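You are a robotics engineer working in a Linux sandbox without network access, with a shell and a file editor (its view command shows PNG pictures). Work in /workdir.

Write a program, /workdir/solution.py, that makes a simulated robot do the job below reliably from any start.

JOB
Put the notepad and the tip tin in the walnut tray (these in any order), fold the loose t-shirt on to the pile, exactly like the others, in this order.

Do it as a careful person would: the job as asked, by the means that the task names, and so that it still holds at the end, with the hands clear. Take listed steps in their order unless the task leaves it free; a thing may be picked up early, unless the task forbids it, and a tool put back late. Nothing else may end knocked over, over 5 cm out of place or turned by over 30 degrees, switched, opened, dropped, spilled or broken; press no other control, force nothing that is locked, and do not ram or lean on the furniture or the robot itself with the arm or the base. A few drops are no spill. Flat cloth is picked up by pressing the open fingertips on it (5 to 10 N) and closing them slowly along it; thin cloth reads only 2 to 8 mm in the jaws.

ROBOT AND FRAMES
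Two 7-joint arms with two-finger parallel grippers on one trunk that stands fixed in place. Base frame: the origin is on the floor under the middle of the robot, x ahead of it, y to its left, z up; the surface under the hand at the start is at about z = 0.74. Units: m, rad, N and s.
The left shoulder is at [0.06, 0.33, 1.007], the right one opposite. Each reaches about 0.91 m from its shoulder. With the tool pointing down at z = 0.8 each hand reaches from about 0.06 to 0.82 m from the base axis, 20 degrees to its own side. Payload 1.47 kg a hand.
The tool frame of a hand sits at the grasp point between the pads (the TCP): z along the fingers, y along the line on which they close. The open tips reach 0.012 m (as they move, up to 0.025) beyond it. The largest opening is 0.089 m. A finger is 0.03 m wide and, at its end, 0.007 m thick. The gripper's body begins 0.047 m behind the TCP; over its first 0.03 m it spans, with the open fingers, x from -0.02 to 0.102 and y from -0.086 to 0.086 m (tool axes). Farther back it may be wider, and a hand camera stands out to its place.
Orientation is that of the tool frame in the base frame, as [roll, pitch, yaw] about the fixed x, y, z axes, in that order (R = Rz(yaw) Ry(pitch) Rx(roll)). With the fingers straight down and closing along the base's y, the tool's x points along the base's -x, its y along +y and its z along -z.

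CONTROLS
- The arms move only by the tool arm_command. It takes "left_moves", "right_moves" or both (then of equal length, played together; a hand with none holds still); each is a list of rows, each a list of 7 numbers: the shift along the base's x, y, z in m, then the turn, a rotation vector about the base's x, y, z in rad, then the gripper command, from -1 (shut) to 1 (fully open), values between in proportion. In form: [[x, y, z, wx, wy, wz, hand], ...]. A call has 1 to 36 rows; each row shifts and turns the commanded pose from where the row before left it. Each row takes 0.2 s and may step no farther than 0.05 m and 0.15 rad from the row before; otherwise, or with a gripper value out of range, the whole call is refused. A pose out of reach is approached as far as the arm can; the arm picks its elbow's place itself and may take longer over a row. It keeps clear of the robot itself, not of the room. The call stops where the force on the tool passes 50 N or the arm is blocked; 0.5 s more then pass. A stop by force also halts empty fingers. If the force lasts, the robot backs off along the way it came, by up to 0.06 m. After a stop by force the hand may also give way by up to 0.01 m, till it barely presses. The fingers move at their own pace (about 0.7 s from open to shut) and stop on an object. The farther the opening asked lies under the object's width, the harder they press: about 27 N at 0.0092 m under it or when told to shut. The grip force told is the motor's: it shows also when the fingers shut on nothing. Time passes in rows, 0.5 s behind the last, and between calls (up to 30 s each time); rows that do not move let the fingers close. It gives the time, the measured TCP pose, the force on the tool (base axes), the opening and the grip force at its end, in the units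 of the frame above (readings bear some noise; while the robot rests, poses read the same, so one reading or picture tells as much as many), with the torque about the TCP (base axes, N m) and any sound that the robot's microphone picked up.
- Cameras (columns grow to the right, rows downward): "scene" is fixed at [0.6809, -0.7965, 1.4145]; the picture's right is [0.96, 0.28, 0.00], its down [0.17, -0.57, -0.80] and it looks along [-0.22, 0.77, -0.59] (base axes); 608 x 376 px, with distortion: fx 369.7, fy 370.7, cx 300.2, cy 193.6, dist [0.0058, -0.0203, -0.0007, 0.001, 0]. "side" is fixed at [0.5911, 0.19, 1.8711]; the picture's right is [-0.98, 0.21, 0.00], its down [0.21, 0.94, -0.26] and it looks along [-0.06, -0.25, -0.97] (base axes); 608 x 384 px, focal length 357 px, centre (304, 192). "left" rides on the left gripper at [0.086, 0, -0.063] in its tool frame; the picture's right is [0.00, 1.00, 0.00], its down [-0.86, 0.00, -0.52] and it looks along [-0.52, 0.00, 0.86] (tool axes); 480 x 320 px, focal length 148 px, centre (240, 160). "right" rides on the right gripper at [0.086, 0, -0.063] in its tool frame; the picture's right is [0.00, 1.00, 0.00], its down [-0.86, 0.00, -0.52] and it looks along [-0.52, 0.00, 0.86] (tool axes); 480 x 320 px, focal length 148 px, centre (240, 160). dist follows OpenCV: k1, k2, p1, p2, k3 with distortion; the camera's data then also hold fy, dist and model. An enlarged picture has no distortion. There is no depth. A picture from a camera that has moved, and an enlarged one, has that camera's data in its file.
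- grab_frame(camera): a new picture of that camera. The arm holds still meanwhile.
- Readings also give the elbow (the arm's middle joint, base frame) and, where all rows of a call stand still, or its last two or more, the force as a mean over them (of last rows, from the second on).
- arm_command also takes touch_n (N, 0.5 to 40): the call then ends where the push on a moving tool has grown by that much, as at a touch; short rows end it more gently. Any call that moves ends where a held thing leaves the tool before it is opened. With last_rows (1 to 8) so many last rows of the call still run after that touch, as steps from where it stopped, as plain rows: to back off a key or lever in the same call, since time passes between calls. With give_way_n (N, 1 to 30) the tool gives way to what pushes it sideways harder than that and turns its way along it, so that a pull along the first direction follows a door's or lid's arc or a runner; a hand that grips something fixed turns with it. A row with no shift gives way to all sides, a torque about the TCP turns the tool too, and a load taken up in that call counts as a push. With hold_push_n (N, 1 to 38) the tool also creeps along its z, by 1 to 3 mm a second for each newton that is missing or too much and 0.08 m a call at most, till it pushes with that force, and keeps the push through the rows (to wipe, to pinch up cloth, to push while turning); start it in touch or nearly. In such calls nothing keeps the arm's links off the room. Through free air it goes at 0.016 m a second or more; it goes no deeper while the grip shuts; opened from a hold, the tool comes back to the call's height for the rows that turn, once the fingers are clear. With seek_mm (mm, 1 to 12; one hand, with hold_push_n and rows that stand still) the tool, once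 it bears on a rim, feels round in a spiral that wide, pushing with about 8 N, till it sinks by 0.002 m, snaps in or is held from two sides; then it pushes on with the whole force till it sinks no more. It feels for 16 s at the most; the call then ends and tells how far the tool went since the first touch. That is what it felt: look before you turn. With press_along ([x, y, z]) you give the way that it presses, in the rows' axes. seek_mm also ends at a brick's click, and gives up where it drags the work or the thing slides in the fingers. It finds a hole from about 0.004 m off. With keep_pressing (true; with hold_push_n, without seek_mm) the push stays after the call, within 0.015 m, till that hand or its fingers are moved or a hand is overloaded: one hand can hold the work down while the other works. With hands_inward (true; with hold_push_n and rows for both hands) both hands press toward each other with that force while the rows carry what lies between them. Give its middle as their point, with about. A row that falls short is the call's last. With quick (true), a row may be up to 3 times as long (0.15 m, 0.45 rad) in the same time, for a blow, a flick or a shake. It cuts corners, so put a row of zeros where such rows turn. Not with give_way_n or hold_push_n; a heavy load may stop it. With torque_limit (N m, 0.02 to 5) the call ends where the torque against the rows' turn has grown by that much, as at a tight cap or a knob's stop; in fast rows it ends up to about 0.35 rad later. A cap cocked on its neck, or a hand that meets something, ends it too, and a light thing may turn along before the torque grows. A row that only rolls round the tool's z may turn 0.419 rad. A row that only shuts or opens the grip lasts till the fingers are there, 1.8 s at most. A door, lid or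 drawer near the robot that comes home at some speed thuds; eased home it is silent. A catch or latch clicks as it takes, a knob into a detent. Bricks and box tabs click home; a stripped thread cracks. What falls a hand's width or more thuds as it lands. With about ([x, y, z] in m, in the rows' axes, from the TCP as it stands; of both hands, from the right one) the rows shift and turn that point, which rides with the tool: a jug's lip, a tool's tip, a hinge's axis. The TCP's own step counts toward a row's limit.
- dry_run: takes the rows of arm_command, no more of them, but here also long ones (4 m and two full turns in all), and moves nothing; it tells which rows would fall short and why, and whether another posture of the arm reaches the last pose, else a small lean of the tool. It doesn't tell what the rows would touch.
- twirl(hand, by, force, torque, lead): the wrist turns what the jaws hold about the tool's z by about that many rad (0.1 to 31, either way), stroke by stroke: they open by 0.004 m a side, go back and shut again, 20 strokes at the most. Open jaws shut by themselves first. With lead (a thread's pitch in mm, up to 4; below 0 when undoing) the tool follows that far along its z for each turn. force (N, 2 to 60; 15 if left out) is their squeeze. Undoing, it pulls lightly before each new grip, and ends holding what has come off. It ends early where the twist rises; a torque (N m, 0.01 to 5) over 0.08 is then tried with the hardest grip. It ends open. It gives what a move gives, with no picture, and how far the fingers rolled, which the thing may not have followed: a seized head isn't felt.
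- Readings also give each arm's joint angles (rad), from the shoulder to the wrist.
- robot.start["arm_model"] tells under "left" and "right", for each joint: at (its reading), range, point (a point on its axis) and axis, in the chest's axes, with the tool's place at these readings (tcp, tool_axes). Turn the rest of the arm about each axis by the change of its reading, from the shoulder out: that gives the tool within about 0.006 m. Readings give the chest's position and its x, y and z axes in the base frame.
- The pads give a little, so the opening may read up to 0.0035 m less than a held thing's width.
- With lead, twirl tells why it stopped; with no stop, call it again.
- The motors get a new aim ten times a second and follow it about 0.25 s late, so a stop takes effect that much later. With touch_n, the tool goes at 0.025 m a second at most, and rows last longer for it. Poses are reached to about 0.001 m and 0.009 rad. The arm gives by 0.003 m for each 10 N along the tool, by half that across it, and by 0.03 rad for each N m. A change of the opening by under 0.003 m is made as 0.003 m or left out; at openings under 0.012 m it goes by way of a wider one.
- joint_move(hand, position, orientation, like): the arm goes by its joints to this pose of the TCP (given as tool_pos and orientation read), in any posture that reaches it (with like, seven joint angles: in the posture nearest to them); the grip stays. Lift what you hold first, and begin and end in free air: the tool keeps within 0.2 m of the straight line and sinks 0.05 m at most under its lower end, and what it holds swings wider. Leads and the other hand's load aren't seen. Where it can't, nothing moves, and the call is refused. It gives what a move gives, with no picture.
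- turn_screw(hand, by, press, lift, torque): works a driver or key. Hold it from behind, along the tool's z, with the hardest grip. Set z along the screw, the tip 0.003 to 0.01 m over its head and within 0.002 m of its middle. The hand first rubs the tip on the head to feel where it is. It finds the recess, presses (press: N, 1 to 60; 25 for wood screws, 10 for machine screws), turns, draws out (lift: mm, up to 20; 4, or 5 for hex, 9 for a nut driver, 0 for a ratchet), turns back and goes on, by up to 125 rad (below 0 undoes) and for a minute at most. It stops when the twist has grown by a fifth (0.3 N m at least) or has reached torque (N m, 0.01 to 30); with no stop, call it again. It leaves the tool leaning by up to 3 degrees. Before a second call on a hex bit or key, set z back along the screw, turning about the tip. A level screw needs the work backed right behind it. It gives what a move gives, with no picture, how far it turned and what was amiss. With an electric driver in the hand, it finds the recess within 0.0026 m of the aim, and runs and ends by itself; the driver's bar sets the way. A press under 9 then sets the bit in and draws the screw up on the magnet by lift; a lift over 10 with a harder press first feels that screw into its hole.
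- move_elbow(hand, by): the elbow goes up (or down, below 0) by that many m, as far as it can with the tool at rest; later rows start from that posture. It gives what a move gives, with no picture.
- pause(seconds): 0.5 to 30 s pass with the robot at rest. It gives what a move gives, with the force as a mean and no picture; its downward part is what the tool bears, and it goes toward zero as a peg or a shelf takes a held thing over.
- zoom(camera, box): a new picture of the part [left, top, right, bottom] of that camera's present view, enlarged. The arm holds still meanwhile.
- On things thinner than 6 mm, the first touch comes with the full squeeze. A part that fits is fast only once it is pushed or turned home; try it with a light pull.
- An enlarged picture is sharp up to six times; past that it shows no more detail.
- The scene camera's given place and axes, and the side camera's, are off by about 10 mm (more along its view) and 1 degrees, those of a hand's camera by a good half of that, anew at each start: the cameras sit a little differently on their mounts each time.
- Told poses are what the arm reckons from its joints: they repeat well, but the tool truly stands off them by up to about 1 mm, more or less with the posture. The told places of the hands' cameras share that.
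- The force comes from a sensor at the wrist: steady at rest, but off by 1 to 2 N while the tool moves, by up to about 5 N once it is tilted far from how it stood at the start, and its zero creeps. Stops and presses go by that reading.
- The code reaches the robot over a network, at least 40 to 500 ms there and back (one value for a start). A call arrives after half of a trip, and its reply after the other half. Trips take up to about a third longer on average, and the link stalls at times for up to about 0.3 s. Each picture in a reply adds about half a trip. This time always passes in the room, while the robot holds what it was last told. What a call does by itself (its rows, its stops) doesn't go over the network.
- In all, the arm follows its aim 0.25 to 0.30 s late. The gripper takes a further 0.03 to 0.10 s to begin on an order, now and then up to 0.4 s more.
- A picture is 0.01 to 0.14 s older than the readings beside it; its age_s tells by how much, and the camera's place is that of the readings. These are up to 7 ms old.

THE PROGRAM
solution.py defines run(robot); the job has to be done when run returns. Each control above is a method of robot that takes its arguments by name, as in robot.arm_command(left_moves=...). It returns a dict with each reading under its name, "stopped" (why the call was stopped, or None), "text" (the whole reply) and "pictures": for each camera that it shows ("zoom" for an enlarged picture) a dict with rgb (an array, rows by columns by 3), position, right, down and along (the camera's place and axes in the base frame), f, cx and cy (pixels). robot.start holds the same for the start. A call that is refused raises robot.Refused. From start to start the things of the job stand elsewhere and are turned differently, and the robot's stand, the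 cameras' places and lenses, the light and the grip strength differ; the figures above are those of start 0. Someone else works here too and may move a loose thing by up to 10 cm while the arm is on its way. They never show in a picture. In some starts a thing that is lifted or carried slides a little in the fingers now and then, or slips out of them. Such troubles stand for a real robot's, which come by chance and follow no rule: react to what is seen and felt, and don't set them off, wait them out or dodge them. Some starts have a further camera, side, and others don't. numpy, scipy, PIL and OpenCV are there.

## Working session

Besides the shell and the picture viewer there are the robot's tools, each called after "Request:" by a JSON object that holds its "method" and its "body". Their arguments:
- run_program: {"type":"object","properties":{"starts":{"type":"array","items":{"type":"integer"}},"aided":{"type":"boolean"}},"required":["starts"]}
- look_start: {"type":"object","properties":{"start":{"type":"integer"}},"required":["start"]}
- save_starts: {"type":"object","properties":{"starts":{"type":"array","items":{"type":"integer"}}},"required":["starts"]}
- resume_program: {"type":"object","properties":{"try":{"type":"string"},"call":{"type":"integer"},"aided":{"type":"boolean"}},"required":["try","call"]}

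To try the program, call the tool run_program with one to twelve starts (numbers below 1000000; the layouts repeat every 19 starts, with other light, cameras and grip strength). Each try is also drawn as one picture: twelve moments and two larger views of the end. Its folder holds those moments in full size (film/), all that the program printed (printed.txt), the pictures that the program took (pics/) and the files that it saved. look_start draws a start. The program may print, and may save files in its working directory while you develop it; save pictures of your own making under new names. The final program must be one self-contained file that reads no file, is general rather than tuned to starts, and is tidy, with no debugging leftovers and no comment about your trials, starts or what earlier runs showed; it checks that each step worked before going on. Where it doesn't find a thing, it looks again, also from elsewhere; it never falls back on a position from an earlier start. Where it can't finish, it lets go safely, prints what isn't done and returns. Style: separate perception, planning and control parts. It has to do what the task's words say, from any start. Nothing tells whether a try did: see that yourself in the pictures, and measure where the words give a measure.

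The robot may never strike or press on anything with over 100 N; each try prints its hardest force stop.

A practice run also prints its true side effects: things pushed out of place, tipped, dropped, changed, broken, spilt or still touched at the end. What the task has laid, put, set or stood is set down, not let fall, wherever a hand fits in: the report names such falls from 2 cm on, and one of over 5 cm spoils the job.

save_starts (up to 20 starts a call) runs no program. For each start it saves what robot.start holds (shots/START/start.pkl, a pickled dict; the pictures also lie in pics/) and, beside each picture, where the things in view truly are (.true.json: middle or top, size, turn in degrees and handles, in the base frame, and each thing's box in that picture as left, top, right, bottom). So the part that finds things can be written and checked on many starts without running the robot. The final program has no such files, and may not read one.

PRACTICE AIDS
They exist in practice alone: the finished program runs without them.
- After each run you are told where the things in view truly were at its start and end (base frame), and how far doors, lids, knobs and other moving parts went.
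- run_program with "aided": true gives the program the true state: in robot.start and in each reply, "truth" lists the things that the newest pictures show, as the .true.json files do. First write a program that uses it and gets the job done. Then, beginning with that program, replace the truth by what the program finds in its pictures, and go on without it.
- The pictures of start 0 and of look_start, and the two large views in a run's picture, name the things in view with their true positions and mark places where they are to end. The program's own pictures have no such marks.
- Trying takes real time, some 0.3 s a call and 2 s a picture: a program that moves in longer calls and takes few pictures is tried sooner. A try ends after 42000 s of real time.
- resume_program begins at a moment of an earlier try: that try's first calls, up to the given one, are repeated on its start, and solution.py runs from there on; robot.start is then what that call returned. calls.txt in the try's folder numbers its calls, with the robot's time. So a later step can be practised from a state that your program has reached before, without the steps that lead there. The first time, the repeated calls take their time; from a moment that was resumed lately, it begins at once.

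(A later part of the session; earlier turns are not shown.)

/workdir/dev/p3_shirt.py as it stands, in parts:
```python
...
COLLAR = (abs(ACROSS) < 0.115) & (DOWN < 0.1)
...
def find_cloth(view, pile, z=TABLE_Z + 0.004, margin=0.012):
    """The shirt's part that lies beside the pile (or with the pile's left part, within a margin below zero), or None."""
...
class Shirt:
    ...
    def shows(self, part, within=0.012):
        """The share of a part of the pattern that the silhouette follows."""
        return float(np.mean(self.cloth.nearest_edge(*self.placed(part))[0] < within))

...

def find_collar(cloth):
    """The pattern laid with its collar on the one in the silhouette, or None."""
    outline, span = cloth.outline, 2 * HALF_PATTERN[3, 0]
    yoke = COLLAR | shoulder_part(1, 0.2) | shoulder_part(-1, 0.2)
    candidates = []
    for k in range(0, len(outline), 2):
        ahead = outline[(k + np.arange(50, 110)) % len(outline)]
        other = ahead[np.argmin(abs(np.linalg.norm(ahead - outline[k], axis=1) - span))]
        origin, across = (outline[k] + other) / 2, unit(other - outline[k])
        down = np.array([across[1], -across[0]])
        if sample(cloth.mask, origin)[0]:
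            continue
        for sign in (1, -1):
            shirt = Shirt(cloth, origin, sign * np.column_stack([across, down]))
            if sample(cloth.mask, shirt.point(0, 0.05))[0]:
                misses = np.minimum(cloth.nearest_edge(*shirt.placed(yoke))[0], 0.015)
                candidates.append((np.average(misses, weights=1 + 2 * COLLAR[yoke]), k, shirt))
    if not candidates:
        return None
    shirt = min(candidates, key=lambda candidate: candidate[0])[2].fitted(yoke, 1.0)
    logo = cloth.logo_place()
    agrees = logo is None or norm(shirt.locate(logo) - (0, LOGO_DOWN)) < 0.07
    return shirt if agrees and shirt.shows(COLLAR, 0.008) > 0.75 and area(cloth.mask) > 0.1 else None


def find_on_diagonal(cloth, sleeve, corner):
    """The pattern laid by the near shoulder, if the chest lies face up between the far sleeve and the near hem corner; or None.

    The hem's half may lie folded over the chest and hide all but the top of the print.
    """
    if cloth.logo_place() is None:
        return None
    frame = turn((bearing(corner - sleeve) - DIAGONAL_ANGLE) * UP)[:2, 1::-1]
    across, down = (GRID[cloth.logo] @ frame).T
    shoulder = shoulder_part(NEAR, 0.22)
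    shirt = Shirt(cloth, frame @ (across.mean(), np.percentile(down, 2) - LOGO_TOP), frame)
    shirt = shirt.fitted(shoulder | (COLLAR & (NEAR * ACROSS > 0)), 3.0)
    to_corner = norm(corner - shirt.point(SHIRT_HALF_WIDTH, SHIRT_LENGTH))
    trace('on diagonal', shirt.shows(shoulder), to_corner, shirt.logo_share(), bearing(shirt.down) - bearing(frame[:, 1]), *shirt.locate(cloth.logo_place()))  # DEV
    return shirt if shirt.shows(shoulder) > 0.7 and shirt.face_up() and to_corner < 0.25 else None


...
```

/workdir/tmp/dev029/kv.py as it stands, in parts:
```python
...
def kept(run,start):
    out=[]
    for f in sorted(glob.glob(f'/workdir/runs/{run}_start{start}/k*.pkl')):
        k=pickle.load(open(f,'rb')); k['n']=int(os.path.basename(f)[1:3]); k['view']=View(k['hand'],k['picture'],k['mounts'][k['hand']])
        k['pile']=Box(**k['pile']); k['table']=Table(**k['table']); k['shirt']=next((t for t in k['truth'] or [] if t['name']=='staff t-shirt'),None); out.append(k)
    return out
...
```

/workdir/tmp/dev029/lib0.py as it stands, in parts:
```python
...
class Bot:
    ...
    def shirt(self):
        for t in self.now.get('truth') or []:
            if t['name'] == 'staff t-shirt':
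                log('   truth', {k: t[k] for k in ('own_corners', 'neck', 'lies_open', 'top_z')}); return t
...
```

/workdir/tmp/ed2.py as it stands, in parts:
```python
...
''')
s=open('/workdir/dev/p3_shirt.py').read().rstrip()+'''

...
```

```bash
cd /workdir; cat tmp/fe.py; cat tmp/fo.py; cat dev/ed.py; cat dev/kv.py; cat dev/lg.sh; ls runs; ls runs/029* | head -30
```

```text
import re,sys,glob
exec(open('/workdir/dev/kv.py').read().split("if __name__")[0])
ims=[];labs=[]
for spec in sys.argv[1:]:
    run,s,n=spec.split(':'); k=next(k for k in kept(run,s) if k['n']==int(n)); pile=k['pile']
    a,l=np.meshgrid(np.arange(0.23,-0.23,-0.001),np.arange(0.19,-0.19,-0.001),indexing='ij')
    P=pile.centre+a[...,None]*heading(pile.yaw)+l[...,None]*heading(pile.yaw+np.pi/2)
    v=k['view']; q=(np.concatenate([P,np.full(a.shape+(1,),0.792)],-1)-v.position)@v.matrix.T
    im=cv2.remap(np.asarray(k['picture']['rgb']),(q[...,0]/q[...,2]).astype('f'),(q[...,1]/q[...,2]).astype('f'),cv2.INTER_CUBIC).astype(float)
    im=np.clip(im*200/np.percentile(im[150:300,100:280,0],70),0,255).astype(np.uint8)[:,:,::-1].copy()
    cv2.rectangle(im,(190-143,230-186),(190+143,230+186),(255,255,0),1)
    ims.append(im); labs.append(spec)
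sheet(ims,int(os.environ.get('C',4)),'/workdir/tmp/a.png',size=(380,460),labels=labs)
exec(open('/workdir/dev/kv.py').read().split("if __name__")[0])
np.set_printoptions(precision=3,suppress=True,linewidth=200,floatmode='fixed',sign=' ')
run=sys.argv[1]; tags=sys.argv[2].split(',')
for s in sys.argv[3:] or starts(run):
    for k in kept(run,s):
        if k['tag'] in tags:
            f=Folded(k['view'],k['pile'],0.775 if k['tag']=='before' else 0.792); P=k['pile']; t=k['shirt']
            L=lambda q:(np.array(q)[...,:2]-P.centre)@turn(P.yaw*UP)[:2,:2]
            tr='' if not t or k['tag']=='before' else f"| T {L(t['corners']).min(0)} {L(t['corners']).max(0)[1]:.3f} neck {L(t['neck'])}"
            print(f"{s}:{k['n']:<2} {f.low} {f.high} pk {f.peaks.ravel()} logo {f.logo_share:.2f} {f.logo} {f.turned:5.2f} pl {f.pleat*1e3:3.0f}",tr, f.faults() if hasattr(f,'faults') else '')
def sub(f,a,b):
    import glob
    f=glob.glob(f'/workdir/dev/p{f}_*.py')[0]
    s=open(f).read(); assert s.count(a)==1,(f,s.count(a),a); open(f,'w').write(s.replace(a,b))
def between(f,a,b,new):
    import glob
    f=glob.glob(f'/workdir/dev/p{f}_*.py')[0]
    s=open(f).read(); assert s.count(a)==1,(f,s.count(a),a); i=s.index(a); j=s.index(b,i) if b else len(s); open(f,'w').write(s[:i]+new+s[j:])
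"""kv.py RUN TAGS [starts] : sheet of kept views"""
import pickle, sys, glob, os
exec(''.join(open(f).read() for f in sorted(glob.glob('/workdir/dev/p[0-4]_*.py'))))
sys.path.insert(0,'/workdir/dev'); from util import sheet
def kept(run,start):
    out=[]
    for f in sorted(glob.glob(f'/workdir/runs/{run}_start{start}/k*.pkl')):
        k=pickle.load(open(f,'rb')); k['n']=int(os.path.basename(f)[1:3]); k['view']=View(k['hand'],k['picture'],k['mounts'][k['hand']])
        k['pile']=Box(**k['pile']); k['table']=Table(**k['table']); k['shirt']=next((t for t in k['truth'] or [] if t['name']=='staff t-shirt'),None); out.append(k)
    return out
def starts(run): return sorted(int(d.split('start')[1]) for d in glob.glob(f'/workdir/runs/{run}_start*'))
def draw(k,z=0.744,gain=True):
    im=k['view'].top(k['picture']['rgb'],z)
    if gain: im=im*min(2,200/max(np.percentile(im[...,0][im[...,0]>0],80),1))
    im=np.clip(im,0,255).astype(np.uint8)[:,:,::-1].copy()
    if k['shirt']:
        for i,p in enumerate(k['shirt']['own_corners']):
            r,c=cell_of(p[:2]); cv2.putText(im,str(i),(int(c)-4,int(r)+4),0,0.45,(255,255,0),1)
    return im
def crop(k,im):
    r,c=map(int,cell_of([k['table'].near,k['pile'].centre[1]])); im=np.pad(im,((100,100),(100,100),(0,0))); r+=100;c+=100
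    return im[r-350:r+30,c-510:c-10]
if __name__=='__main__':
    run=sys.argv[1]; ims=[];labs=[]
    for spec in sys.argv[3:] or map(str,starts(run)):
        s,_,ns=spec.partition(':'); K=kept(run,s)
        for k in K:
            if (str(k['n']) in ns.split(',')) if ns else (k['tag'] in sys.argv[2].split(',') and k["n"]>1):
                ims.append(crop(k,draw(k))); labs.append(f"{s}:{k['n']} {k['tag']} c{k['call']}")
    cols=int(os.environ.get('C',6)); w=1800//cols if cols>3 else 500
    sheet(ims,cols,'/workdir/tmp/a.png',size=(w,int(w*0.76)),labels=labs)
#!/bin/bash
# lg.sh RUN START : compact log (J=1 keeps the joints)
if [ -z "$J" ]; then X='s/ j\[[^]]*\]//g;'; fi
sed -E "$X"'s/ f\[[^]]*\]//g; s/out of reach, approached as far as the arm can/SHORT/g; s/(KEEP|SNAP) ([0-9]+ [a-z0-9]+ call [0-9]+).*/\1 \2/; s/\[[0-9]+s (t=[0-9.]+)\]/\1/; s/, /,/g' /workdir/runs/$1_start$2/log.txt | grep -v 't=None'
002_start0
003_start0
003_start1
003_start7
003_start9
004_start0
004_start1
004_start11
004_start4
004_start7
004_start9
005_start0
005_start1
005_start11
005_start4
005_start7
005_start9
006_start0
006_start1
006_start11
006_start13
006_start4
006_start5
006_start7
006_start9
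007_start7
008_start7
009_start7
010_start7
011_start7
012_start7
013_start0
013_start1
013_start10
013_start12
013_start14
013_start16
013_start17
013_start18
013_start3
013_start5
013_start6
013_start8
014_start0
014_start1
014_start10
014_start14
014_start17
014_start18
014_start3
014_start5
014_start7
014_start8
015_start0
016_start0
017_start0
017_start1
017_start10
017_start13
017_start14
017_start17
017_start18
017_start2
017_start3
017_start5
017_start7
017_start8
018_start0
019_start0
019_start1
019_start10
019_start13
019_start14
019_start17
019_start18
019_start2
019_start3
019_start5
019_start7
019_start8
020_start0
020_start10
021_start0
021_start10
022_start19
022_start20
022_start21
022_start22
022_start24
022_start26
022_start27
022_start29
022_start32
022_start33
022_start35
022_start36
023_start0
023_start10
024_start40
024_start41
024_start42
024_start44
024_start46
024_start47
024_start49
024_start50
024_start52
024_start53
024_start55
024_start56
025_start0
026_start1
027_start0
027_start10
028_start57
028_start58
028_start59
028_start60
028_start62
028_start64
028_start65
028_start67
028_start70
028_start71
028_start73
028_start74
029_start76
029_start77
029_start78
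029_start79
029_start81
029_start83
029_start84
029_start86
029_start89
029_start90
029_start92
029_start93
runs/029_start76:
calls.txt
film
film.png
h10.pkl
k01_before.pkl
k02_see.pkl
k05_line.pkl
k06_diag.pkl
k07_see.pkl
k08_see.pkl
k09_see.pkl
k11_after.pkl
log.txt
pics
printed.txt
s12.pkl
solution.py

runs/029_start77:
calls.txt
film
film.png
h14.pkl
k01_before.pkl
k02_see.pkl
k05_line.pkl
k06_diag.pkl
k09_line.pkl
k10_diag.pkl
```

```bash
cd /workdir; python3 tmp/fe.py 029:76:11 029:77:15 029:78:11 029:78:25 029:79:11 029:81:11 029:83:20 029:84:15 029:86:20 029:89:11 029:92:11; python3 tmp/fo.py 029 after
```

```text
76:11 [-0.190 -0.155] [ 0.187  0.151] pk [ 0.187  0.069  0.176 -0.075] logo 1.00 [-0.005  0.001] -0.05 pl  12 | T [-0.182 -0.156] 0.139 neck [ 0.168  0.002] []
77:15 [-0.189 -0.145] [ 0.179  0.170] pk [ 0.179  0.063  0.169 -0.090] logo 0.98 [-0.016 -0.009] -0.01 pl  16 | T [-0.181 -0.149] 0.171 neck [ 0.160 -0.010] ['sticks out', 'is too wide']
78:11 [-0.193 -0.142] [ 0.175  0.149] pk [ 0.175  0.062  0.163 -0.091] logo 0.91 [-0.012 -0.006] -0.03 pl  26 | T [-0.180 -0.135] 0.149 neck [ 0.152 -0.011] ['is pleated']
78:25 [-0.194 -0.149] [ 0.172  0.156] pk [ 0.172  0.045  0.163 -0.103] logo 0.98 [-0.025 -0.017] -0.04 pl  21 | T [-0.183 -0.151] 0.156 neck [ 0.155 -0.026] ['is off the middle', 'has its collar out of shape', 'is pleated']
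79:11 [-0.191 -0.149] [ 0.176  0.150] pk [ 0.176  0.059  0.164 -0.089] logo 0.90 [-0.020 -0.003] -0.05 pl  21 | T [-0.180 -0.150] 0.138 neck [ 0.155 -0.013] ['is pleated']
81:11 [-0.194 -0.138] [ 0.179  0.138] pk [ 0.179  0.054  0.167 -0.096] logo 1.07 [-0.019 -0.006] -0.09 pl  22 | T [-0.184 -0.130] 0.130 neck [ 0.157 -0.019] ['is askew', 'has its collar out of shape', 'is pleated']
83:20 [-0.191 -0.145] [ 0.177  0.153] pk [ 0.177  0.050  0.169 -0.092] logo 0.95 [-0.015 -0.012] -0.01 pl  25 | T [-0.183 -0.149] 0.122 neck [ 0.161 -0.018] ['has its collar out of shape', 'is pleated']
84:15 [-0.191 -0.167] [ 0.175  0.151] pk [ 0.175  0.056  0.173 -0.090] logo 0.94 [-0.020 -0.012] -0.02 pl  14 | T [-0.186 -0.161] 0.141 neck [ 0.163 -0.017] ['sticks out', 'is too wide']
86:20 [-0.197 -0.147] [ 0.173  0.143] pk [ 0.173  0.059  0.162 -0.065] logo 0.98 [-0.024 -0.003] -0.06 pl  13 | T [-0.189 -0.147] 0.131 neck [ 0.152 -0.014] ['has its collar out of shape']
89:11 [-0.190 -0.143] [ 0.183  0.152] pk [ 0.178  0.073  0.183 -0.070] logo 1.00 [-0.015 -0.006]  0.06 pl  36 | T [-0.171 -0.141] 0.144 neck [ 0.174  0.003] ['is pleated']
92:11 [-0.190 -0.135] [ 0.177  0.141] pk [ 0.177  0.061  0.168 -0.071] logo 0.64 [-0.019  0.002] -0.04 pl  56 | T [-0.179 -0.129] 0.131 neck [ 0.160  0.004] ['hides its print', 'is pleated']
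```

View /workdir/tmp/a.png

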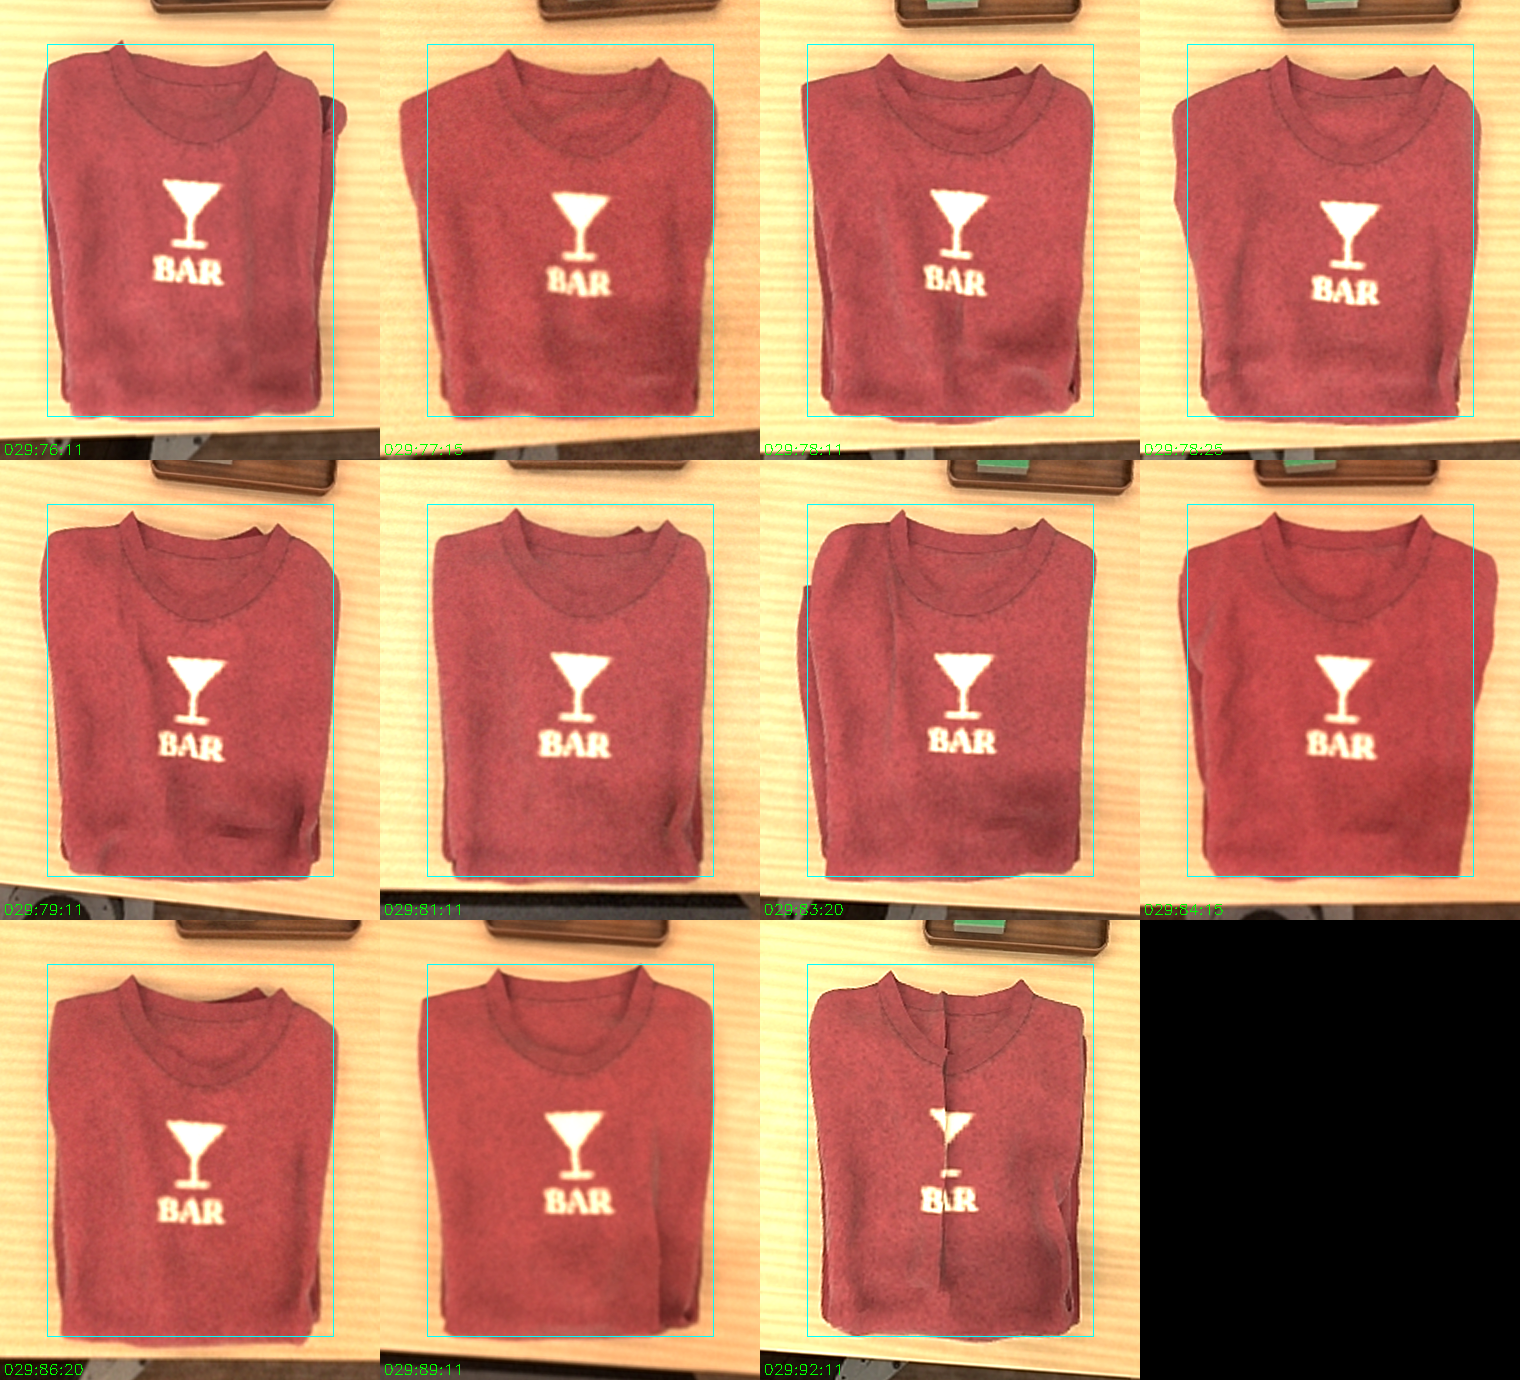

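```bash
cd /workdir; cat tmp/sb.py; python3 tmp/sb.py 029 028; cat tmp/yw.py; python3 tmp/yw.py 029
```

```text
"""strip vs final shape"""
exec(open('/workdir/dev/kv.py').read().split("if __name__")[0])
def trace(*a): pass
np.set_printoptions(precision=0,suppress=True,linewidth=200,floatmode='fixed',sign=' ')
S=[];F=[]
for run in sys.argv[1:]:
  for s in starts(run):
    last=None
    for k in kept(run,s):
        if k['tag']=='see':
            c=find_cloth(k['view'],k['pile'],margin=0.005); sh=c and find_collar(c)
            if sh and area(c.mask)<0.21: last=(sh,Strip.of(sh))
        if k['tag']=='after' and last:
            sh,st=last; P=k['pile']; d=np.array([0.07,0.14,0.25,0.34,0.5,0.64])
            near,far=st.sides(st.length-d)
            m=blobs((k['view'].top(k['view'].cloth(),0.795)>0.5)&(P.beyond(GRID)<0.1),0.0)[0]; m=filled(m)
            l,r=edges_of(m,P,0.178-d[:4]); f=Folded(k['view'],P,0.795)
            a=np.r_[far,near,st.collar_off]*1e3; b=np.r_[l,r,f.peaks.ravel(),f.logo]*1e3; S.append(a);F.append(b)
            print(run,s,str(k['n']).ljust(2),'far',a[:6],'near',a[6:12],'off',a[12:],'| L',b[:4],'R',b[4:8],'pk',b[8:12],'logo',b[12:],'%.2f'%f.turned)
print(np.mean(S,0),np.mean(F,0)); print(np.std(S,0),np.std(F,0))
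029 76 11 far [ 124.  122.  121.  123.  136.  142.] near [ 130.  126.  121.  123.  128.  136.] off [-6.] | L [ 149.  148.  137.  128.] R [ 154.  141.  128.  130.] pk [185.  69. 176. -73.] logo [-5.  1.] -0.05
029 77 15 far [ 123.  119.  120.  124.  130.  138.] near [ 124.  122.  119.  120.  130.  137.] off [-3.] | L [ 170.  157.  140.  127.] R [ 146.  142.  130.  126.] pk [177.  63. 169. -88.] logo [-15.  -9.] -0.01
029 78 11 far [ 127.  124.  121.  123.  131.  131.] near [ 129.  124.  119.  121.  129.  146.] off [-6.] | L [ 147.  136.  126.  127.] R [ 142.  137.  131.  128.] pk [173.  60. 162. -89.] logo [-12.  -6.] -0.03
029 78 25 far [ 118.  120.  120.  122.  130.  141.] near [ 123.  120.  120.  121.  129.  135.] off [-13.] | L [ 157.  154.  130.  127.] R [ 148.  145.  137.  128.] pk [ 171.   46.  162. -103.] logo [-24. -17.] -0.05
029 79 11 far [ 129.  125.  122.  124.  130.  135.] near [ 125.  120.  123.  126.  130.  131.] off [-3.] | L [ 149.  141.  131.  127.] R [ 146.  144.  136.  128.] pk [175.  59. 163. -86.] logo [-19.  -3.] -0.06
029 81 11 far [ 123.  121.  120.  123.  131.  134.] near [ 125.  119.  120.  123.  129.  136.] off [-6.] | L [ 136.  133.  126.  125.] R [ 137.  134.  129.  130.] pk [179.  56. 166. -96.] logo [-19.  -6.] -0.09
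029 83 20 far [ 130.  125.  122.  123.  132.  137.] near [ 124.  122.  122.  125.  130.  137.] off [-5.] | L [ 137.  151.  139.  127.] R [ 142.  134.  130.  127.] pk [177.  50. 168. -92.] logo [-15. -12.] -0.02
029 84 15 far [ 119.  122.  122.  124.  128.  130.] near [ 133.  123.  120.  123.  128.  133.] off [-2.] | L [ 149.  145.  133.  126.] R [ 166.  160.  142.  131.] pk [175.  56. 172. -90.] logo [-20. -11.] -0.02
029 86 20 far [ 130.  127.  126.  129.  131.  132.] near [ 132.  128.  126.  127.  133.  132.] off [-0.] | L [ 139.  140.  137.  128.] R [ 146.  143.  130.  127.] pk [171.  59. 160. -65.] logo [-25.  -2.] -0.06
029 89 11 far [ 127.  125.  120.  120.  122.  130.] near [ 123.  123.  121.  120.  124.  124.] off [-7.] | L [ 151.  146.  129.  127.] R [ 141.  142.  132.  126.] pk [177.  73. 182. -70.] logo [-15.  -6.] 0.06
029 92 11 far [ 127.  126.  125.  128.  129.  137.] near [ 131.  126.  124.  126.  131.  131.] off [-1.] | L [ 140.  135.  125.  127.] R [ 134.  131.  125.  126.] pk [175.  61. 167. -69.] logo [-20.   2.] -0.04
[125. 123. 122. 124. 130. 135. 127. 123. 121. 123. 129. 134.  -5.] [148. 144. 132. 127. 146. 141. 132. 128. 176.  59. 168. -84. -17.  -6.]
[ 4.  2.  2.  2.  3.  4.  4.  3.  2.  2.  2.  5.  4.] [  9.   8.   5.   1.   8.   7.   5.   2.   4.   7.   6.  12.   5.   5.]
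import re,sys,glob
for run in sys.argv[1:]:
  for d in sorted(glob.glob(f'/workdir/runs/{run}_start*')):
    seq=[]; L=open(d+'/log.txt').read().split('\n')
    for i,l in enumerate(L):
        if re.match(r'    tip \[',l): seq.append('tip%s'%(re.search(r'yaw=([-\d.]{1,5})',l) or [0,'None'])[1])
        elif l.startswith('    take up'): seq.append('shoulder'+l.split()[2])
        elif re.match(r'    KEEP \d+ after',l): seq.append('|pile|')
        elif l.startswith('    diagonal'): seq.append('D%.2f'%float(l.split()[1]))
        elif re.match(r'    KEEP \d+ diag',l):
            m=re.search(r"'own_corners': (\[\[.*?\]\])",l); seq.append('k'+l.split()[1])
            if m:
                c=eval(m[1]); seq.append('L%d'%max(range(4),key=lambda k:c[k][1]))
        elif l.startswith('    shoulder'): seq.append('OK')
        elif 'MISHAP' in l: seq.append('['+l[11:34]+']')
    print(d.split('/')[-1],' '.join(seq))
029_start76 tip1.419 D0.73 k6 L1 OK |pile|
029_start77 tip1.297 D0.68 k6 L1 D0.70 k10 L1 OK |pile|
029_start78 tip1.028 D0.73 k6 L1 OK |pile| tip-0.91 D0.79 k20 L1 OK |pile|
029_start79 tip1.146 D0.74 k6 L1 OK |pile|
029_start81 tip0.642 D0.75 k6 L1 OK |pile| tip-1.36 D0.71 k20 L1 OK [it does not lie flat]
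029_start83 tip1.150 D0.70 k6 L1 OK [it does not lie flat] shoulder-1 tip-1.11 D0.76 k15 L1 OK |pile|
029_start84 tip1.211 D0.71 k6 L1 D0.78 k10 L1 OK |pile|
029_start86 tip1.165 D0.72 k6 L1 OK [it does not lie flat] shoulder-1 tip-1.09 D0.80 k15 L1 OK |pile|
029_start89 tip0.652 D0.75 k6 L1 OK |pile|
029_start90 tip1.142 [the cloth is out of rea] tip-0.49 tip-1.43 D0.76 k13 L1 D0.79 k17 L1 OK [a move ended early (sto]
029_start92 tip1.049 D0.72 k6 L1 OK |pile| tip-0.71 D0.78 k20 L1 OK [it does not lie flat]
029_start93 tip0.898 D0.74 k6 L1 OK [it does not lie flat] shoulder-1 tip-1.13 D0.75 k15 L1 OK [it does not lie flat]
```

```bash
cd /workdir; python3 tmp/sb.py 024 027 022; grep -h "tuck\|near fold" runs/029_start8[16]/log.txt | cut -c1-250; python3 tmp/fo.py 029 before; ls runs/028_start57
```

```text
024 49 9  far [ 131.  128.  125.  125.  133.  138.] near [ 126.  128.  123.  125.  135.  134.] off [ 1.] | L [ 150.  152.  141.  127.] R [ 134.  133.  129.  128.] pk [157.  69. 167. -30.] logo [-26.  20.] 0.09
024 50 9  far [ 125.  123.  123.  127.  128.  134.] near [ 133.  127.  123.  123.  130.  136.] off [-4.] | L [ 168.  157.  141.  127.] R [ 156.  144.  133.  126.] pk [181.  56. 170. -91.] logo [-13.  -5.] -0.05
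024 53 9  far [ 123.  123.  121.  126.  129.  135.] near [ 130.  124.  122.  123.  128.  132.] off [-8.] | L [ 142.  145.  136.  127.] R [ 145.  149.  132.  128.] pk [173.  29. 161. -64.] logo [-26. -22.] -0.15
024 56 13 far [ 138.  135.  131.  131.  135.  139.] near [ 131.  131.  131.  131.  136.  139.] off [ 10.] | L [ 141.  140.  133.  129.] R [ 134.  131.  126.  128.] pk [154.  70. 157. -65.] logo [-38.  11.] 0.01
022 21 8  far [ 150.  148.  140.  142.  145.  149.] near [ 148.  146.  142.  141.  143.  149.] off [ 5.] | L [ 135.  137.  146.  149.] R [ 144.  158.  159.  150.] pk [159.  71. 161. -63.] logo [-44. -15.] -0.14
022 21 18 far [ 152.  147.  139.  141.  142.  148.] near [ 144.  141.  139.  141.  143.  144.] off [ 12.] | L [ 147.  149.  150.  145.] R [ 146.  162.  151.  142.] pk [163.  47. 162. -65.] logo [-22.  -1.] -0.08
022 22 8  far [ 145.  142.  136.  138.  138.  145.] near [ 144.  141.  137.  137.  139.  146.] off [ 5.] | L [ 140.  148.  144.  142.] R [ 136.  149.  142.  142.] pk [158.  71. 161. -64.] logo [-36.  11.] -0.04
022 24 18 far [ 140.  140.  134.  135.  138.  135.] near [ 140.  137.  136.  135.  137.  142.] off [ 4.] | L [ 166.  166.  144.  134.] R [ 143.  141.  135.  133.] pk [159.  69. 162. -63.] logo [-42.  17.] 0.16
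022 26 8  far [ 154.  149.  142.  138.  142.  141.] near [ 153.  150.  143.  141.  141.  146.] off [-0.] | L [ 155.  156.  147.  144.] R [ 152.  141.  148.  144.] pk [175.  64. 173. -74.] logo [-22.  -7.] -0.02
022 26 19 far [ 146.  147.  142.  142.  143.  145.] near [ 152.  147.  142.  142.  142.  146.] off [ 4.] | L [ 145.  148.  147.  146.] R [ 156.  163.  150.  140.] pk [170.  57. 169. -60.] logo [-25.   4.] -0.02
022 27 15 far [ 148.  146.  138.  141.  143.  143.] near [ 145.  141.  141.  142.  143.  142.] off [ 7.] | L [ 152.  149.  138.  141.] R [ 145.  154.  147.  138.] pk [166.  51. 160. -61.] logo [-29.  -3.] -0.11
022 29 8  far [ 152.  149.  144.  142.  147.  150.] near [ 146.  147.  142.  145.  145.  146.] off [ 9.] | L [ 160.  156.  147.  151.] R [ 145.  159.  162.  150.] pk [164.  52. 161. -62.] logo [-35.  -2.] -0.11
022 29 18 far [ 147.  141.  129.  128.  131.  136.] near [ 128.  132.  130.  133.  130.  131.] off [ 12.] | L [ 152.  162.  147.  143.] R [ 153.  149.  142.  144.] pk [165.  82. 168. -56.] logo [-28.   1.] 0.05
022 32 8  far [ 145.  138.  127.  127.  132.  141.] near [ 130.  128.  128.  129.  133.  134.] off [ 5.] | L [ 155.  152.  138.  130.] R [ 142.  142.  137.  130.] pk [173.  68. 164. -82.] logo [-17.  -3.] -0.01
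022 33 9  far [ 148.  144.  137.  138.  142.  142.] near [ 142.  138.  135.  140.  138.  146.] off [ 12.] | L [ 157.  153.  144.  144.] R [ 150.  152.  151.  143.] pk [176.  76. 168. -68.] logo [-11.   4.] -0.03
022 35 8  far [ 150.  147.  142.  144.  145.  148.] near [ 149.  145.  143.  144.  145.  152.] off [ 3.] | L [ 139.  142.  147.  149.] R [ 140.  152.  158.  154.] pk [168.  43. 160. -62.] logo [-27. -11.] -0.13
022 35 18 far [ 141.  139.  133.  134.  136.  139.] near [ 142.  140.  134.  133.  135.  140.] off [ 2.] | L [ 165.  162.  145.  137.] R [ 147.  144.  136.  132.] pk [173.  79. 171. -61.] logo [-20.   7.] 0.01
[ 143.  140.  134.  135.  138.  142.  140.  138.  135.  136.  138.  141.    5.] [151. 151. 143. 139. 145. 148. 143. 138. 167.  62. 164. -64. -27.   0.]
[ 9.  8.  7.  6.  6.  5.  9.  8.  7.  7.  5.  6.  6.] [ 10.   8.   5.   8.   7.   9.  11.   9.   8.  14.   5.  12.   9.  11.]
    tuck 0.127 0.128 {'left': Stance(xy=([0.344, 0.582]), yaw=1.6174, lean=0.0), 'right': Stance(xy=([ 0.374, -0.026]), yaw=1.6174, lean=0.0)}
    near fold [0.129 0.129]
    tuck -0.128 -0.1295 {'left': Stance(xy=([0.565, 0.584]), yaw=1.6243, lean=0.0), 'right': Stance(xy=([ 0.599, -0.024]), yaw=1.6243, lean=0.0)}
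    tuck 0.127 0.128 {'left': Stance(xy=([0.343, 0.533]), yaw=1.5960, lean=0.0), 'right': Stance(xy=([ 0.376, -0.075]), yaw=1.5960, lean=0.0)}
    near fold [0.128 0.119]
    tuck -0.1285 -0.1345 {'left': Stance(xy=([0.564, 0.534]), yaw=1.6208, lean=0.0), 'right': Stance(xy=([ 0.604, -0.072]), yaw=1.6208, lean=0.0)}
76:1  [-0.185 -0.141] [ 0.168  0.143] pk [ 0.165  0.073  0.168 -0.067] logo 0.95 [-0.016  0.003] -0.01 pl  23  ['is pleated']
77:1  [-0.185 -0.141] [ 0.167  0.141] pk [ 0.164  0.072  0.167 -0.068] logo 0.94 [-0.016  0.003] -0.02 pl  23  ['is pleated']
78:1  [-0.184 -0.141] [ 0.169  0.142] pk [ 0.166  0.073  0.169 -0.067] logo 0.94 [-0.015  0.003] -0.02 pl  22  ['is pleated']
79:1  [-0.185 -0.141] [ 0.169  0.142] pk [ 0.165  0.075  0.169 -0.067] logo 0.88 [-0.015  0.003] -0.02 pl  22  ['is pleated']
81:1  [-0.185 -0.142] [ 0.170  0.142] pk [ 0.167  0.074  0.170 -0.066] logo 0.98 [-0.015  0.003] -0.01 pl  21  ['is pleated']
83:1  [-0.184 -0.141] [ 0.168  0.141] pk [ 0.165  0.074  0.168 -0.066] logo 0.91 [-0.016  0.003] -0.02 pl  21  ['is pleated']
84:1  [-0.185 -0.139] [ 0.165  0.141] pk [ 0.162  0.072  0.165 -0.066] logo 0.86 [-0.018  0.003] -0.02 pl  21  ['is pleated']
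86:1  [-0.185 -0.141] [ 0.168  0.141] pk [ 0.165  0.073  0.168 -0.067] logo 0.96 [-0.016  0.003] -0.02 pl  19  ['is pleated']
89:1  [-0.185 -0.142] [ 0.167  0.140] pk [ 0.164  0.072  0.167 -0.069] logo 0.94 [-0.016  0.003] -0.02 pl  20  ['is pleated']
90:1  [-0.185 -0.139] [ 0.165  0.141] pk [ 0.162  0.073  0.165 -0.065] logo 0.93 [-0.017  0.003] -0.02 pl  21  ['is pleated']
92:1  [-0.186 -0.141] [ 0.165  0.140] pk [ 0.162  0.072  0.165 -0.067] logo 0.99 [-0.019  0.003] -0.02 pl  15  []
93:1  [-0.184 -0.143] [ 0.167  0.138] pk [ 0.164  0.069  0.167 -0.069] logo 0.95 [-0.016  0.001] -0.02 pl  21  ['is pleated']
calls.txt
film
film.png
k01_before.pkl
k02_see.pkl
k05_line.pkl
k06_diag.pkl
k09_line.pkl
k10_diag.pkl
k13_line.pkl
k14_diag.pkl
log.txt
pics
printed.txt
solution.py
```

```bash
cd /workdir; C=4 python3 dev/kv.py 029 see 81:21 92:21 83:7 86:7 93:7 93:16 90:18 84:11; grep -h "^    shirt" runs/029_start*/log.txt | cut -c1-170
```

```text
    shirt [ 0.511 -0.005] [[-0.992 -0.116] [-0.119  0.963]] logo 1.0494 flat True collar 0.57 far shoulder 1.00 far side 1.00 hem 1.00
    shirt [ 0.472 -0.009] [[-0.996 -0.035] [-0.087  0.997]] logo 0.9847 flat True collar 1.00 far shoulder 1.00 far side 0.98 hem 0.88
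    shirt [ 0.524 -0.121] [[-1.     0.006] [-0.028  0.987]] logo 1.0082 flat True collar 1.00 far shoulder 1.00 far side 1.00 hem 1.00
    shirt [ 0.497 -0.125] [[-0.996  0.006] [-0.048  1.003]] logo 1.0235 flat True collar 1.00 far shoulder 1.00 far side 1.00 hem 1.00
    shirt [ 0.568 -0.104] [[-0.999 -0.028] [-0.067  0.981]] logo 0.9600 flat True collar 1.00 far shoulder 1.00 far side 1.00 hem 0.95
    shirt [ 0.54  -0.117] [[-0.999 -0.032] [-0.063  0.993]] logo 0.9023 flat True collar 1.00 far shoulder 1.00 far side 1.00 hem 1.00
    shirt [ 0.561 -0.101] [[-0.992  0.048] [-0.01   0.991]] logo 0.9611 flat True collar 0.86 far shoulder 1.00 far side 1.00 hem 1.00
    shirt [ 0.525 -0.102] [[-0.995  0.039] [-0.011  1.007]] logo 0.9670 flat True collar 0.70 far shoulder 1.00 far side 1.00 hem 1.00
    shirt [ 0.562 -0.06 ] [[-1.     0.016] [-0.029  0.985]] logo 0.9600 flat True collar 1.00 far shoulder 1.00 far side 1.00 hem 1.00
    shirt [ 0.527 -0.066] [[-0.997  0.013] [-0.038  1.004]] logo 0.9882 flat True collar 1.00 far shoulder 1.00 far side 1.00 hem 0.88
    shirt [ 0.503 -0.073] [[-1.002 -0.001] [-0.046  0.992]] logo 0.9858 flat True collar 1.00 far shoulder 1.00 far side 1.00 hem 1.00
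    shirt [ 0.471 -0.079] [[-0.998 -0.012] [-0.054  1.005]] logo 1.0058 flat True collar 1.00 far shoulder 1.00 far side 1.00 hem 0.80
    shirt [ 0.496 -0.055] [[-0.989 -0.095] [-0.173  0.99 ]] logo 0.9941 flat False collar 1.00 far shoulder 1.00 far side 1.00 hem 1.00
    shirt [ 0.519 -0.01 ] [[-0.999 -0.029] [-0.077  0.921]] logo 1.1482 flat False collar 1.00 far shoulder 1.00 far side 0.97 hem 1.00
    shirt [ 0.518 -0.009] [[-0.996  0.012] [-0.04   0.991]] logo 1.1435 flat True collar 1.00 far shoulder 1.00 far side 1.00 hem 1.00
    shirt [ 0.488 -0.013] [[-0.996 -0.005] [-0.057  0.997]] logo 1.1494 flat True collar 1.00 far shoulder 1.00 far side 1.00 hem 0.80
    shirt [ 0.531 -0.004] [[-1.     0.006] [-0.035  0.994]] logo 0.9729 flat True collar 1.00 far shoulder 1.00 far side 1.00 hem 1.00
    shirt [ 0.502 -0.008] [[-0.998 -0.009] [-0.049  1.001]] logo 0.9376 flat True collar 1.00 far shoulder 1.00 far side 1.00 hem 0.95
    shirt [ 0.5   -0.109] [[-0.997 -0.071] [-0.091  0.906]] logo 0.9941 flat False collar 0.93 far shoulder 1.00 far side 0.95 hem 1.00
    shirt [ 0.487 -0.123] [[-0.995  0.032] [-0.025  0.991]] logo 1.0611 flat True collar 0.80 far shoulder 1.00 far side 1.00 hem 1.00
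    shirt [ 0.463 -0.127] [[-0.995  0.006] [-0.05   1.005]] logo 1.1070 flat True collar 0.91 far shoulder 1.00 far side 1.00 hem 1.00
    shirt [ 0.518 -0.107] [[-0.996 -0.083] [-0.108  0.982]] logo 0.9647 flat True collar 0.66 far shoulder 1.00 far side 0.98 hem 1.00
    shirt [ 0.467 -0.112] [[-0.998 -0.031] [-0.081  0.991]] logo 1.0352 flat True collar 1.00 far shoulder 1.00 far side 0.90 hem 0.95
    shirt [0.439 0.19 ] [[-1.    -0.037] [-0.047  0.981]] logo 1.1411 flat True collar 0.98 far shoulder 1.00 far side 1.00 hem 1.00
    shirt [ 0.505 -0.09 ] [[-0.998 -0.004] [-0.034  0.986]] logo 1.1517 flat True collar 1.00 far shoulder 1.00 far side 1.00 hem 1.00
    shirt [ 0.475 -0.096] [[-0.996  0.008] [-0.039  0.997]] logo 1.16 flat True collar 1.00 far shoulder 1.00 far side 1.00 hem 1.00
    shirt [0.436 0.215] [[-0.989 -0.145] [-0.14   0.946]] logo 1.0388 flat False collar 0.55 far shoulder 1.00 far side 0.90 hem 1.00
```

View /workdir/tmp/a.png

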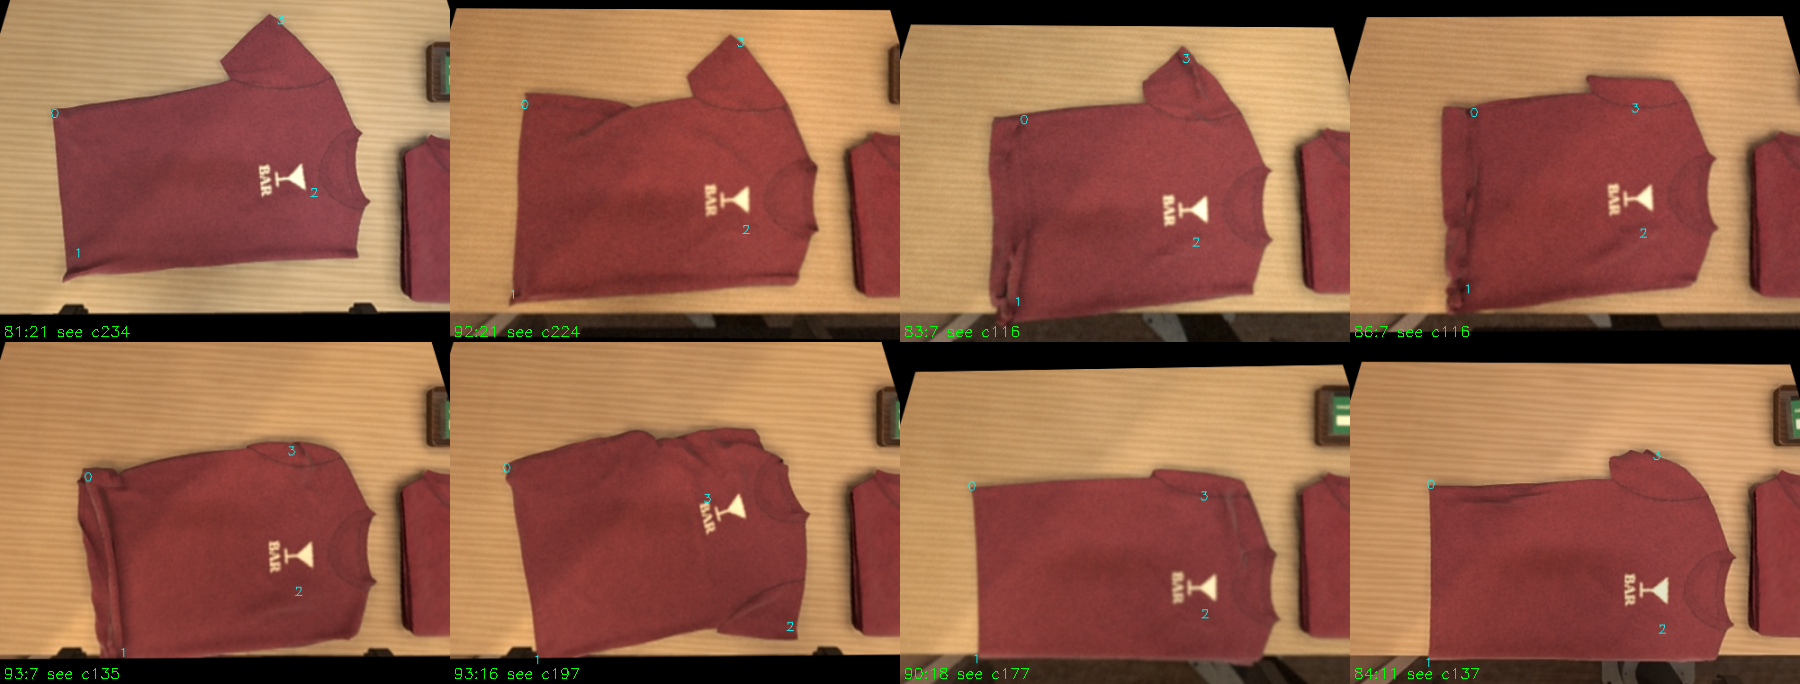

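```bash
cd /workdir; cat > tmp/t1.py <<'E'
exec(open('/workdir/dev/kv.py').read().split("if __name__")[0])
def trace(*a): print(*a)
k=next(k for k in kept('029','92') if k['n']==21)
c=find_cloth(k['view'],k['pile'],margin=0.005)
src=open('/workdir/dev/p3_shirt.py').read()
a=src.index('def find_collar'); b=src.index('def find_on_diagonal')
exec(src[a:b].replace("    return shirt if agrees","    print(shirt.origin,shirt.frame,agrees,shirt.shows(COLLAR,0.008),shirt.shows(COLLAR),sorted(c[0] for c in candidates)[:5])\n    return shirt if agrees"))
print(find_collar(c))
E
python3 tmp/t1.py; dev/lg.sh 029 92 | tail -12; dev/lg.sh 029 90 | tail -42 | cut -c1-220
```

```text
[ 0.49073335 -0.08070728] [[-0.9973236  -0.02479638]
 [-0.02497535  0.99993789]] True 0.5 0.8636363636363636 [np.float64(0.010177547454149286), np.float64(0.010373404172682645), np.float64(0.01043855951981669), np.float64(0.01044631637265641), np.float64(0.010469028703599918)]
None
222 t=383.6  | [0.482,0.244,1.258] w0.0888 | [0.32,-0.027,0.932] w0.0883
223 t=385.3  | [0.483,0.244,1.258] w0.0888 | [0.48,-0.362,1.151] w0.0883
    KEEP 21 see call 224
    MISHAP it does not lie flat
225 t=387.3  | [0.482,0.245,1.257] w0.0888 | [0.601,-0.272,1.178] w0.0883
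227 t=389.2  | [0.483,0.244,1.257] w0.0888 | [0.524,-0.277,1.175] w0.0883
    tip tin Box(centre=([ 0.761,-0.392]),size=(0.052,0.05),yaw=1.5707) 0.74 Box(centre=([ 0.76,-0.34]),size=(0.128,0.196),yaw=0.0)
229 t=390.3  | [0.482,0.244,1.258] w0.0888 | [0.601,-0.273,1.178] w0.0883
231 t=392.3  | [0.483,0.245,1.257] w0.0888 | [0.522,-0.279,1.178] w0.0883
    notepad Box(centre=([ 0.753,-0.3  ]),size=(0.082,0.056),yaw=0.0) 0.74 Box(centre=([ 0.761,-0.34 ]),size=(0.126,0.196),yaw=0.0)
233 t=394.6  | [0.36,0.329,1.3] w0.0888 | [0.522,-0.279,1.178] w0.0883
234 t=396.2  | [0.361,0.329,1.299] w0.0888 | [0.36,-0.33,1.301] w0.0883
157 t=290.8  | [0.795,0.743,0.833] w0.0030 | [0.693,-0.042,0.933] w0.0599
158 t=293.4  | [0.795,0.743,0.833] w0.0030 | [0.484,0.137,1.16] w0.0888
    KEEP 17 diag call 159
    on diagonal 1.0 0.0841 0.7258 -0.0430 0.0253 0.1840
    shoulder Stance(xy=([0.388,0.362]),yaw=0.5400,lean=0.2931)
    dry right hand would fall short: row 3,4,5 (row 3: the arm would meet the other arm; short by 0.119 m and 0.192 rad; no clear posture reaches the last pose from here; it do
    dry right hand would fall short: row 2,3,4 (row 2: the arm would meet the other arm; short by 0.006 m and 0.017 rad; another posture of the arm reaches the last pose)
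    dry ok
163 t=296.0  | [0.795,0.743,0.834] w0.0030 | [0.386,0.363,0.826] w0.0396
164 t=299.7  | [0.795,0.743,0.833] w0.0030 | [0.388,0.361,0.771] w0.0396
165 t=302.6  | [0.795,0.743,0.833] w0.0030 | [0.392,0.366,0.77] w0.0033
166 t=303.8  | [0.795,0.743,0.833] w0.0030 | [0.391,0.365,0.783] w0.0033
167 t=308.1  | [0.527,0.776,1.35] w0.0030 | [0.526,0.263,1.3] w0.0030
168 t=311.2 touch | [0.526,0.822,1.355] w0.0030 | [0.525,0.217,1.294] w0.0030
    side 0.5955
    dry left hand would fall short: row 4,6 (row 4: the arm is stretched; short by 0.021 m and 0.14 rad; another posture of the arm reaches the last pose)right hand would fall 
    dry left hand would fall short: row 4,6 (row 4: the arm is stretched; short by 0.013 m and 0.105 rad; another posture of the arm reaches the last pose)right hand would fall
    dry ok
172 t=317.6  | [0.211,0.857,0.782] w0.0022 | [0.257,0.261,0.784] w0.0030
173 t=319.9  | [0.212,0.857,0.882] w0.0396 | [0.251,0.247,0.882] w0.0400
174 t=321.4  | [0.211,0.858,0.932] w0.0888 | [0.252,0.247,0.932] w0.0888
175 t=324.0  | [0.509,0.532,1.258] w0.0888 | [0.252,0.247,0.932] w0.0888
176 t=326.1  | [0.509,0.532,1.258] w0.0888 | [0.48,-0.361,1.15] w0.0888
    KEEP 18 see call 177
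    shirt [0.439 0.19 ] [[-1.    -0.037] [-0.047  0.981]] logo 1.1411 flat True collar 0.98 far shoulder 1.00 far side 1.00 hem 1.00
    dry ok
179 t=329.7  | [0.28,0.835,0.821] w0.0396 | [0.308,0.241,0.82] w0.0403
180 t=333.3  | [0.28,0.835,0.768] w0.0396 | [0.307,0.24,0.77] w0.0403
181 t=341.1  | [0.282,0.837,0.767] w0.0089 | [0.308,0.243,0.767] w0.0037
182 t=342.2 stopped in row 1 (left hand): the held thing left the tool; the commanded pose is now the measured one | [0.28,0.835,0.781] w0.0000 | [0.307,0.24,0.78] w0.0037
    MISHAP a move ended early (stopped in row 1 (left hand): the held thing left the tool; the commanded pose is now the measured one)
183 t=344.6  | [0.28,0.834,0.881] w0.0603 | [0.307,0.24,0.78] w0.0037
184 t=346.8  | [0.359,0.329,1.3] w0.0603 | [0.307,0.24,0.78] w0.0037
185 t=349.3  | [0.36,0.33,1.301] w0.0603 | [0.307,0.237,0.88] w0.0596
186 t=351.0  | [0.36,0.33,1.3] w0.0603 | [0.618,-0.015,1.172] w0.0888
188 t=353.1  | [0.36,0.33,1.301] w0.0603 | [0.569,0.012,1.178] w0.0888
    tip tin Box(centre=([ 0.81 ,-0.042]),size=(0.052,0.048),yaw=1.5707) 0.74 Box(centre=([0.81,0.01]),size=(0.124,0.196),yaw=0.0)
190 t=354.7  | [0.36,0.33,1.3] w0.0603 | [0.619,-0.016,1.173] w0.0888
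192 t=356.0  | [0.36,0.33,1.3] w0.0603 | [0.569,0.012,1.177] w0.0888
    notepad Box(centre=([0.808,0.05 ]),size=(0.08,0.056),yaw=0.0) 0.74 Box(centre=([0.809,0.009]),size=(0.126,0.198),yaw=0.0)
194 t=357.3  | [0.361,0.33,1.3] w0.0603 | [0.567,0.013,1.178] w0.0888
195 t=360.4  | [0.36,0.33,1.3] w0.0603 | [0.36,-0.33,1.3] w0.0888
```

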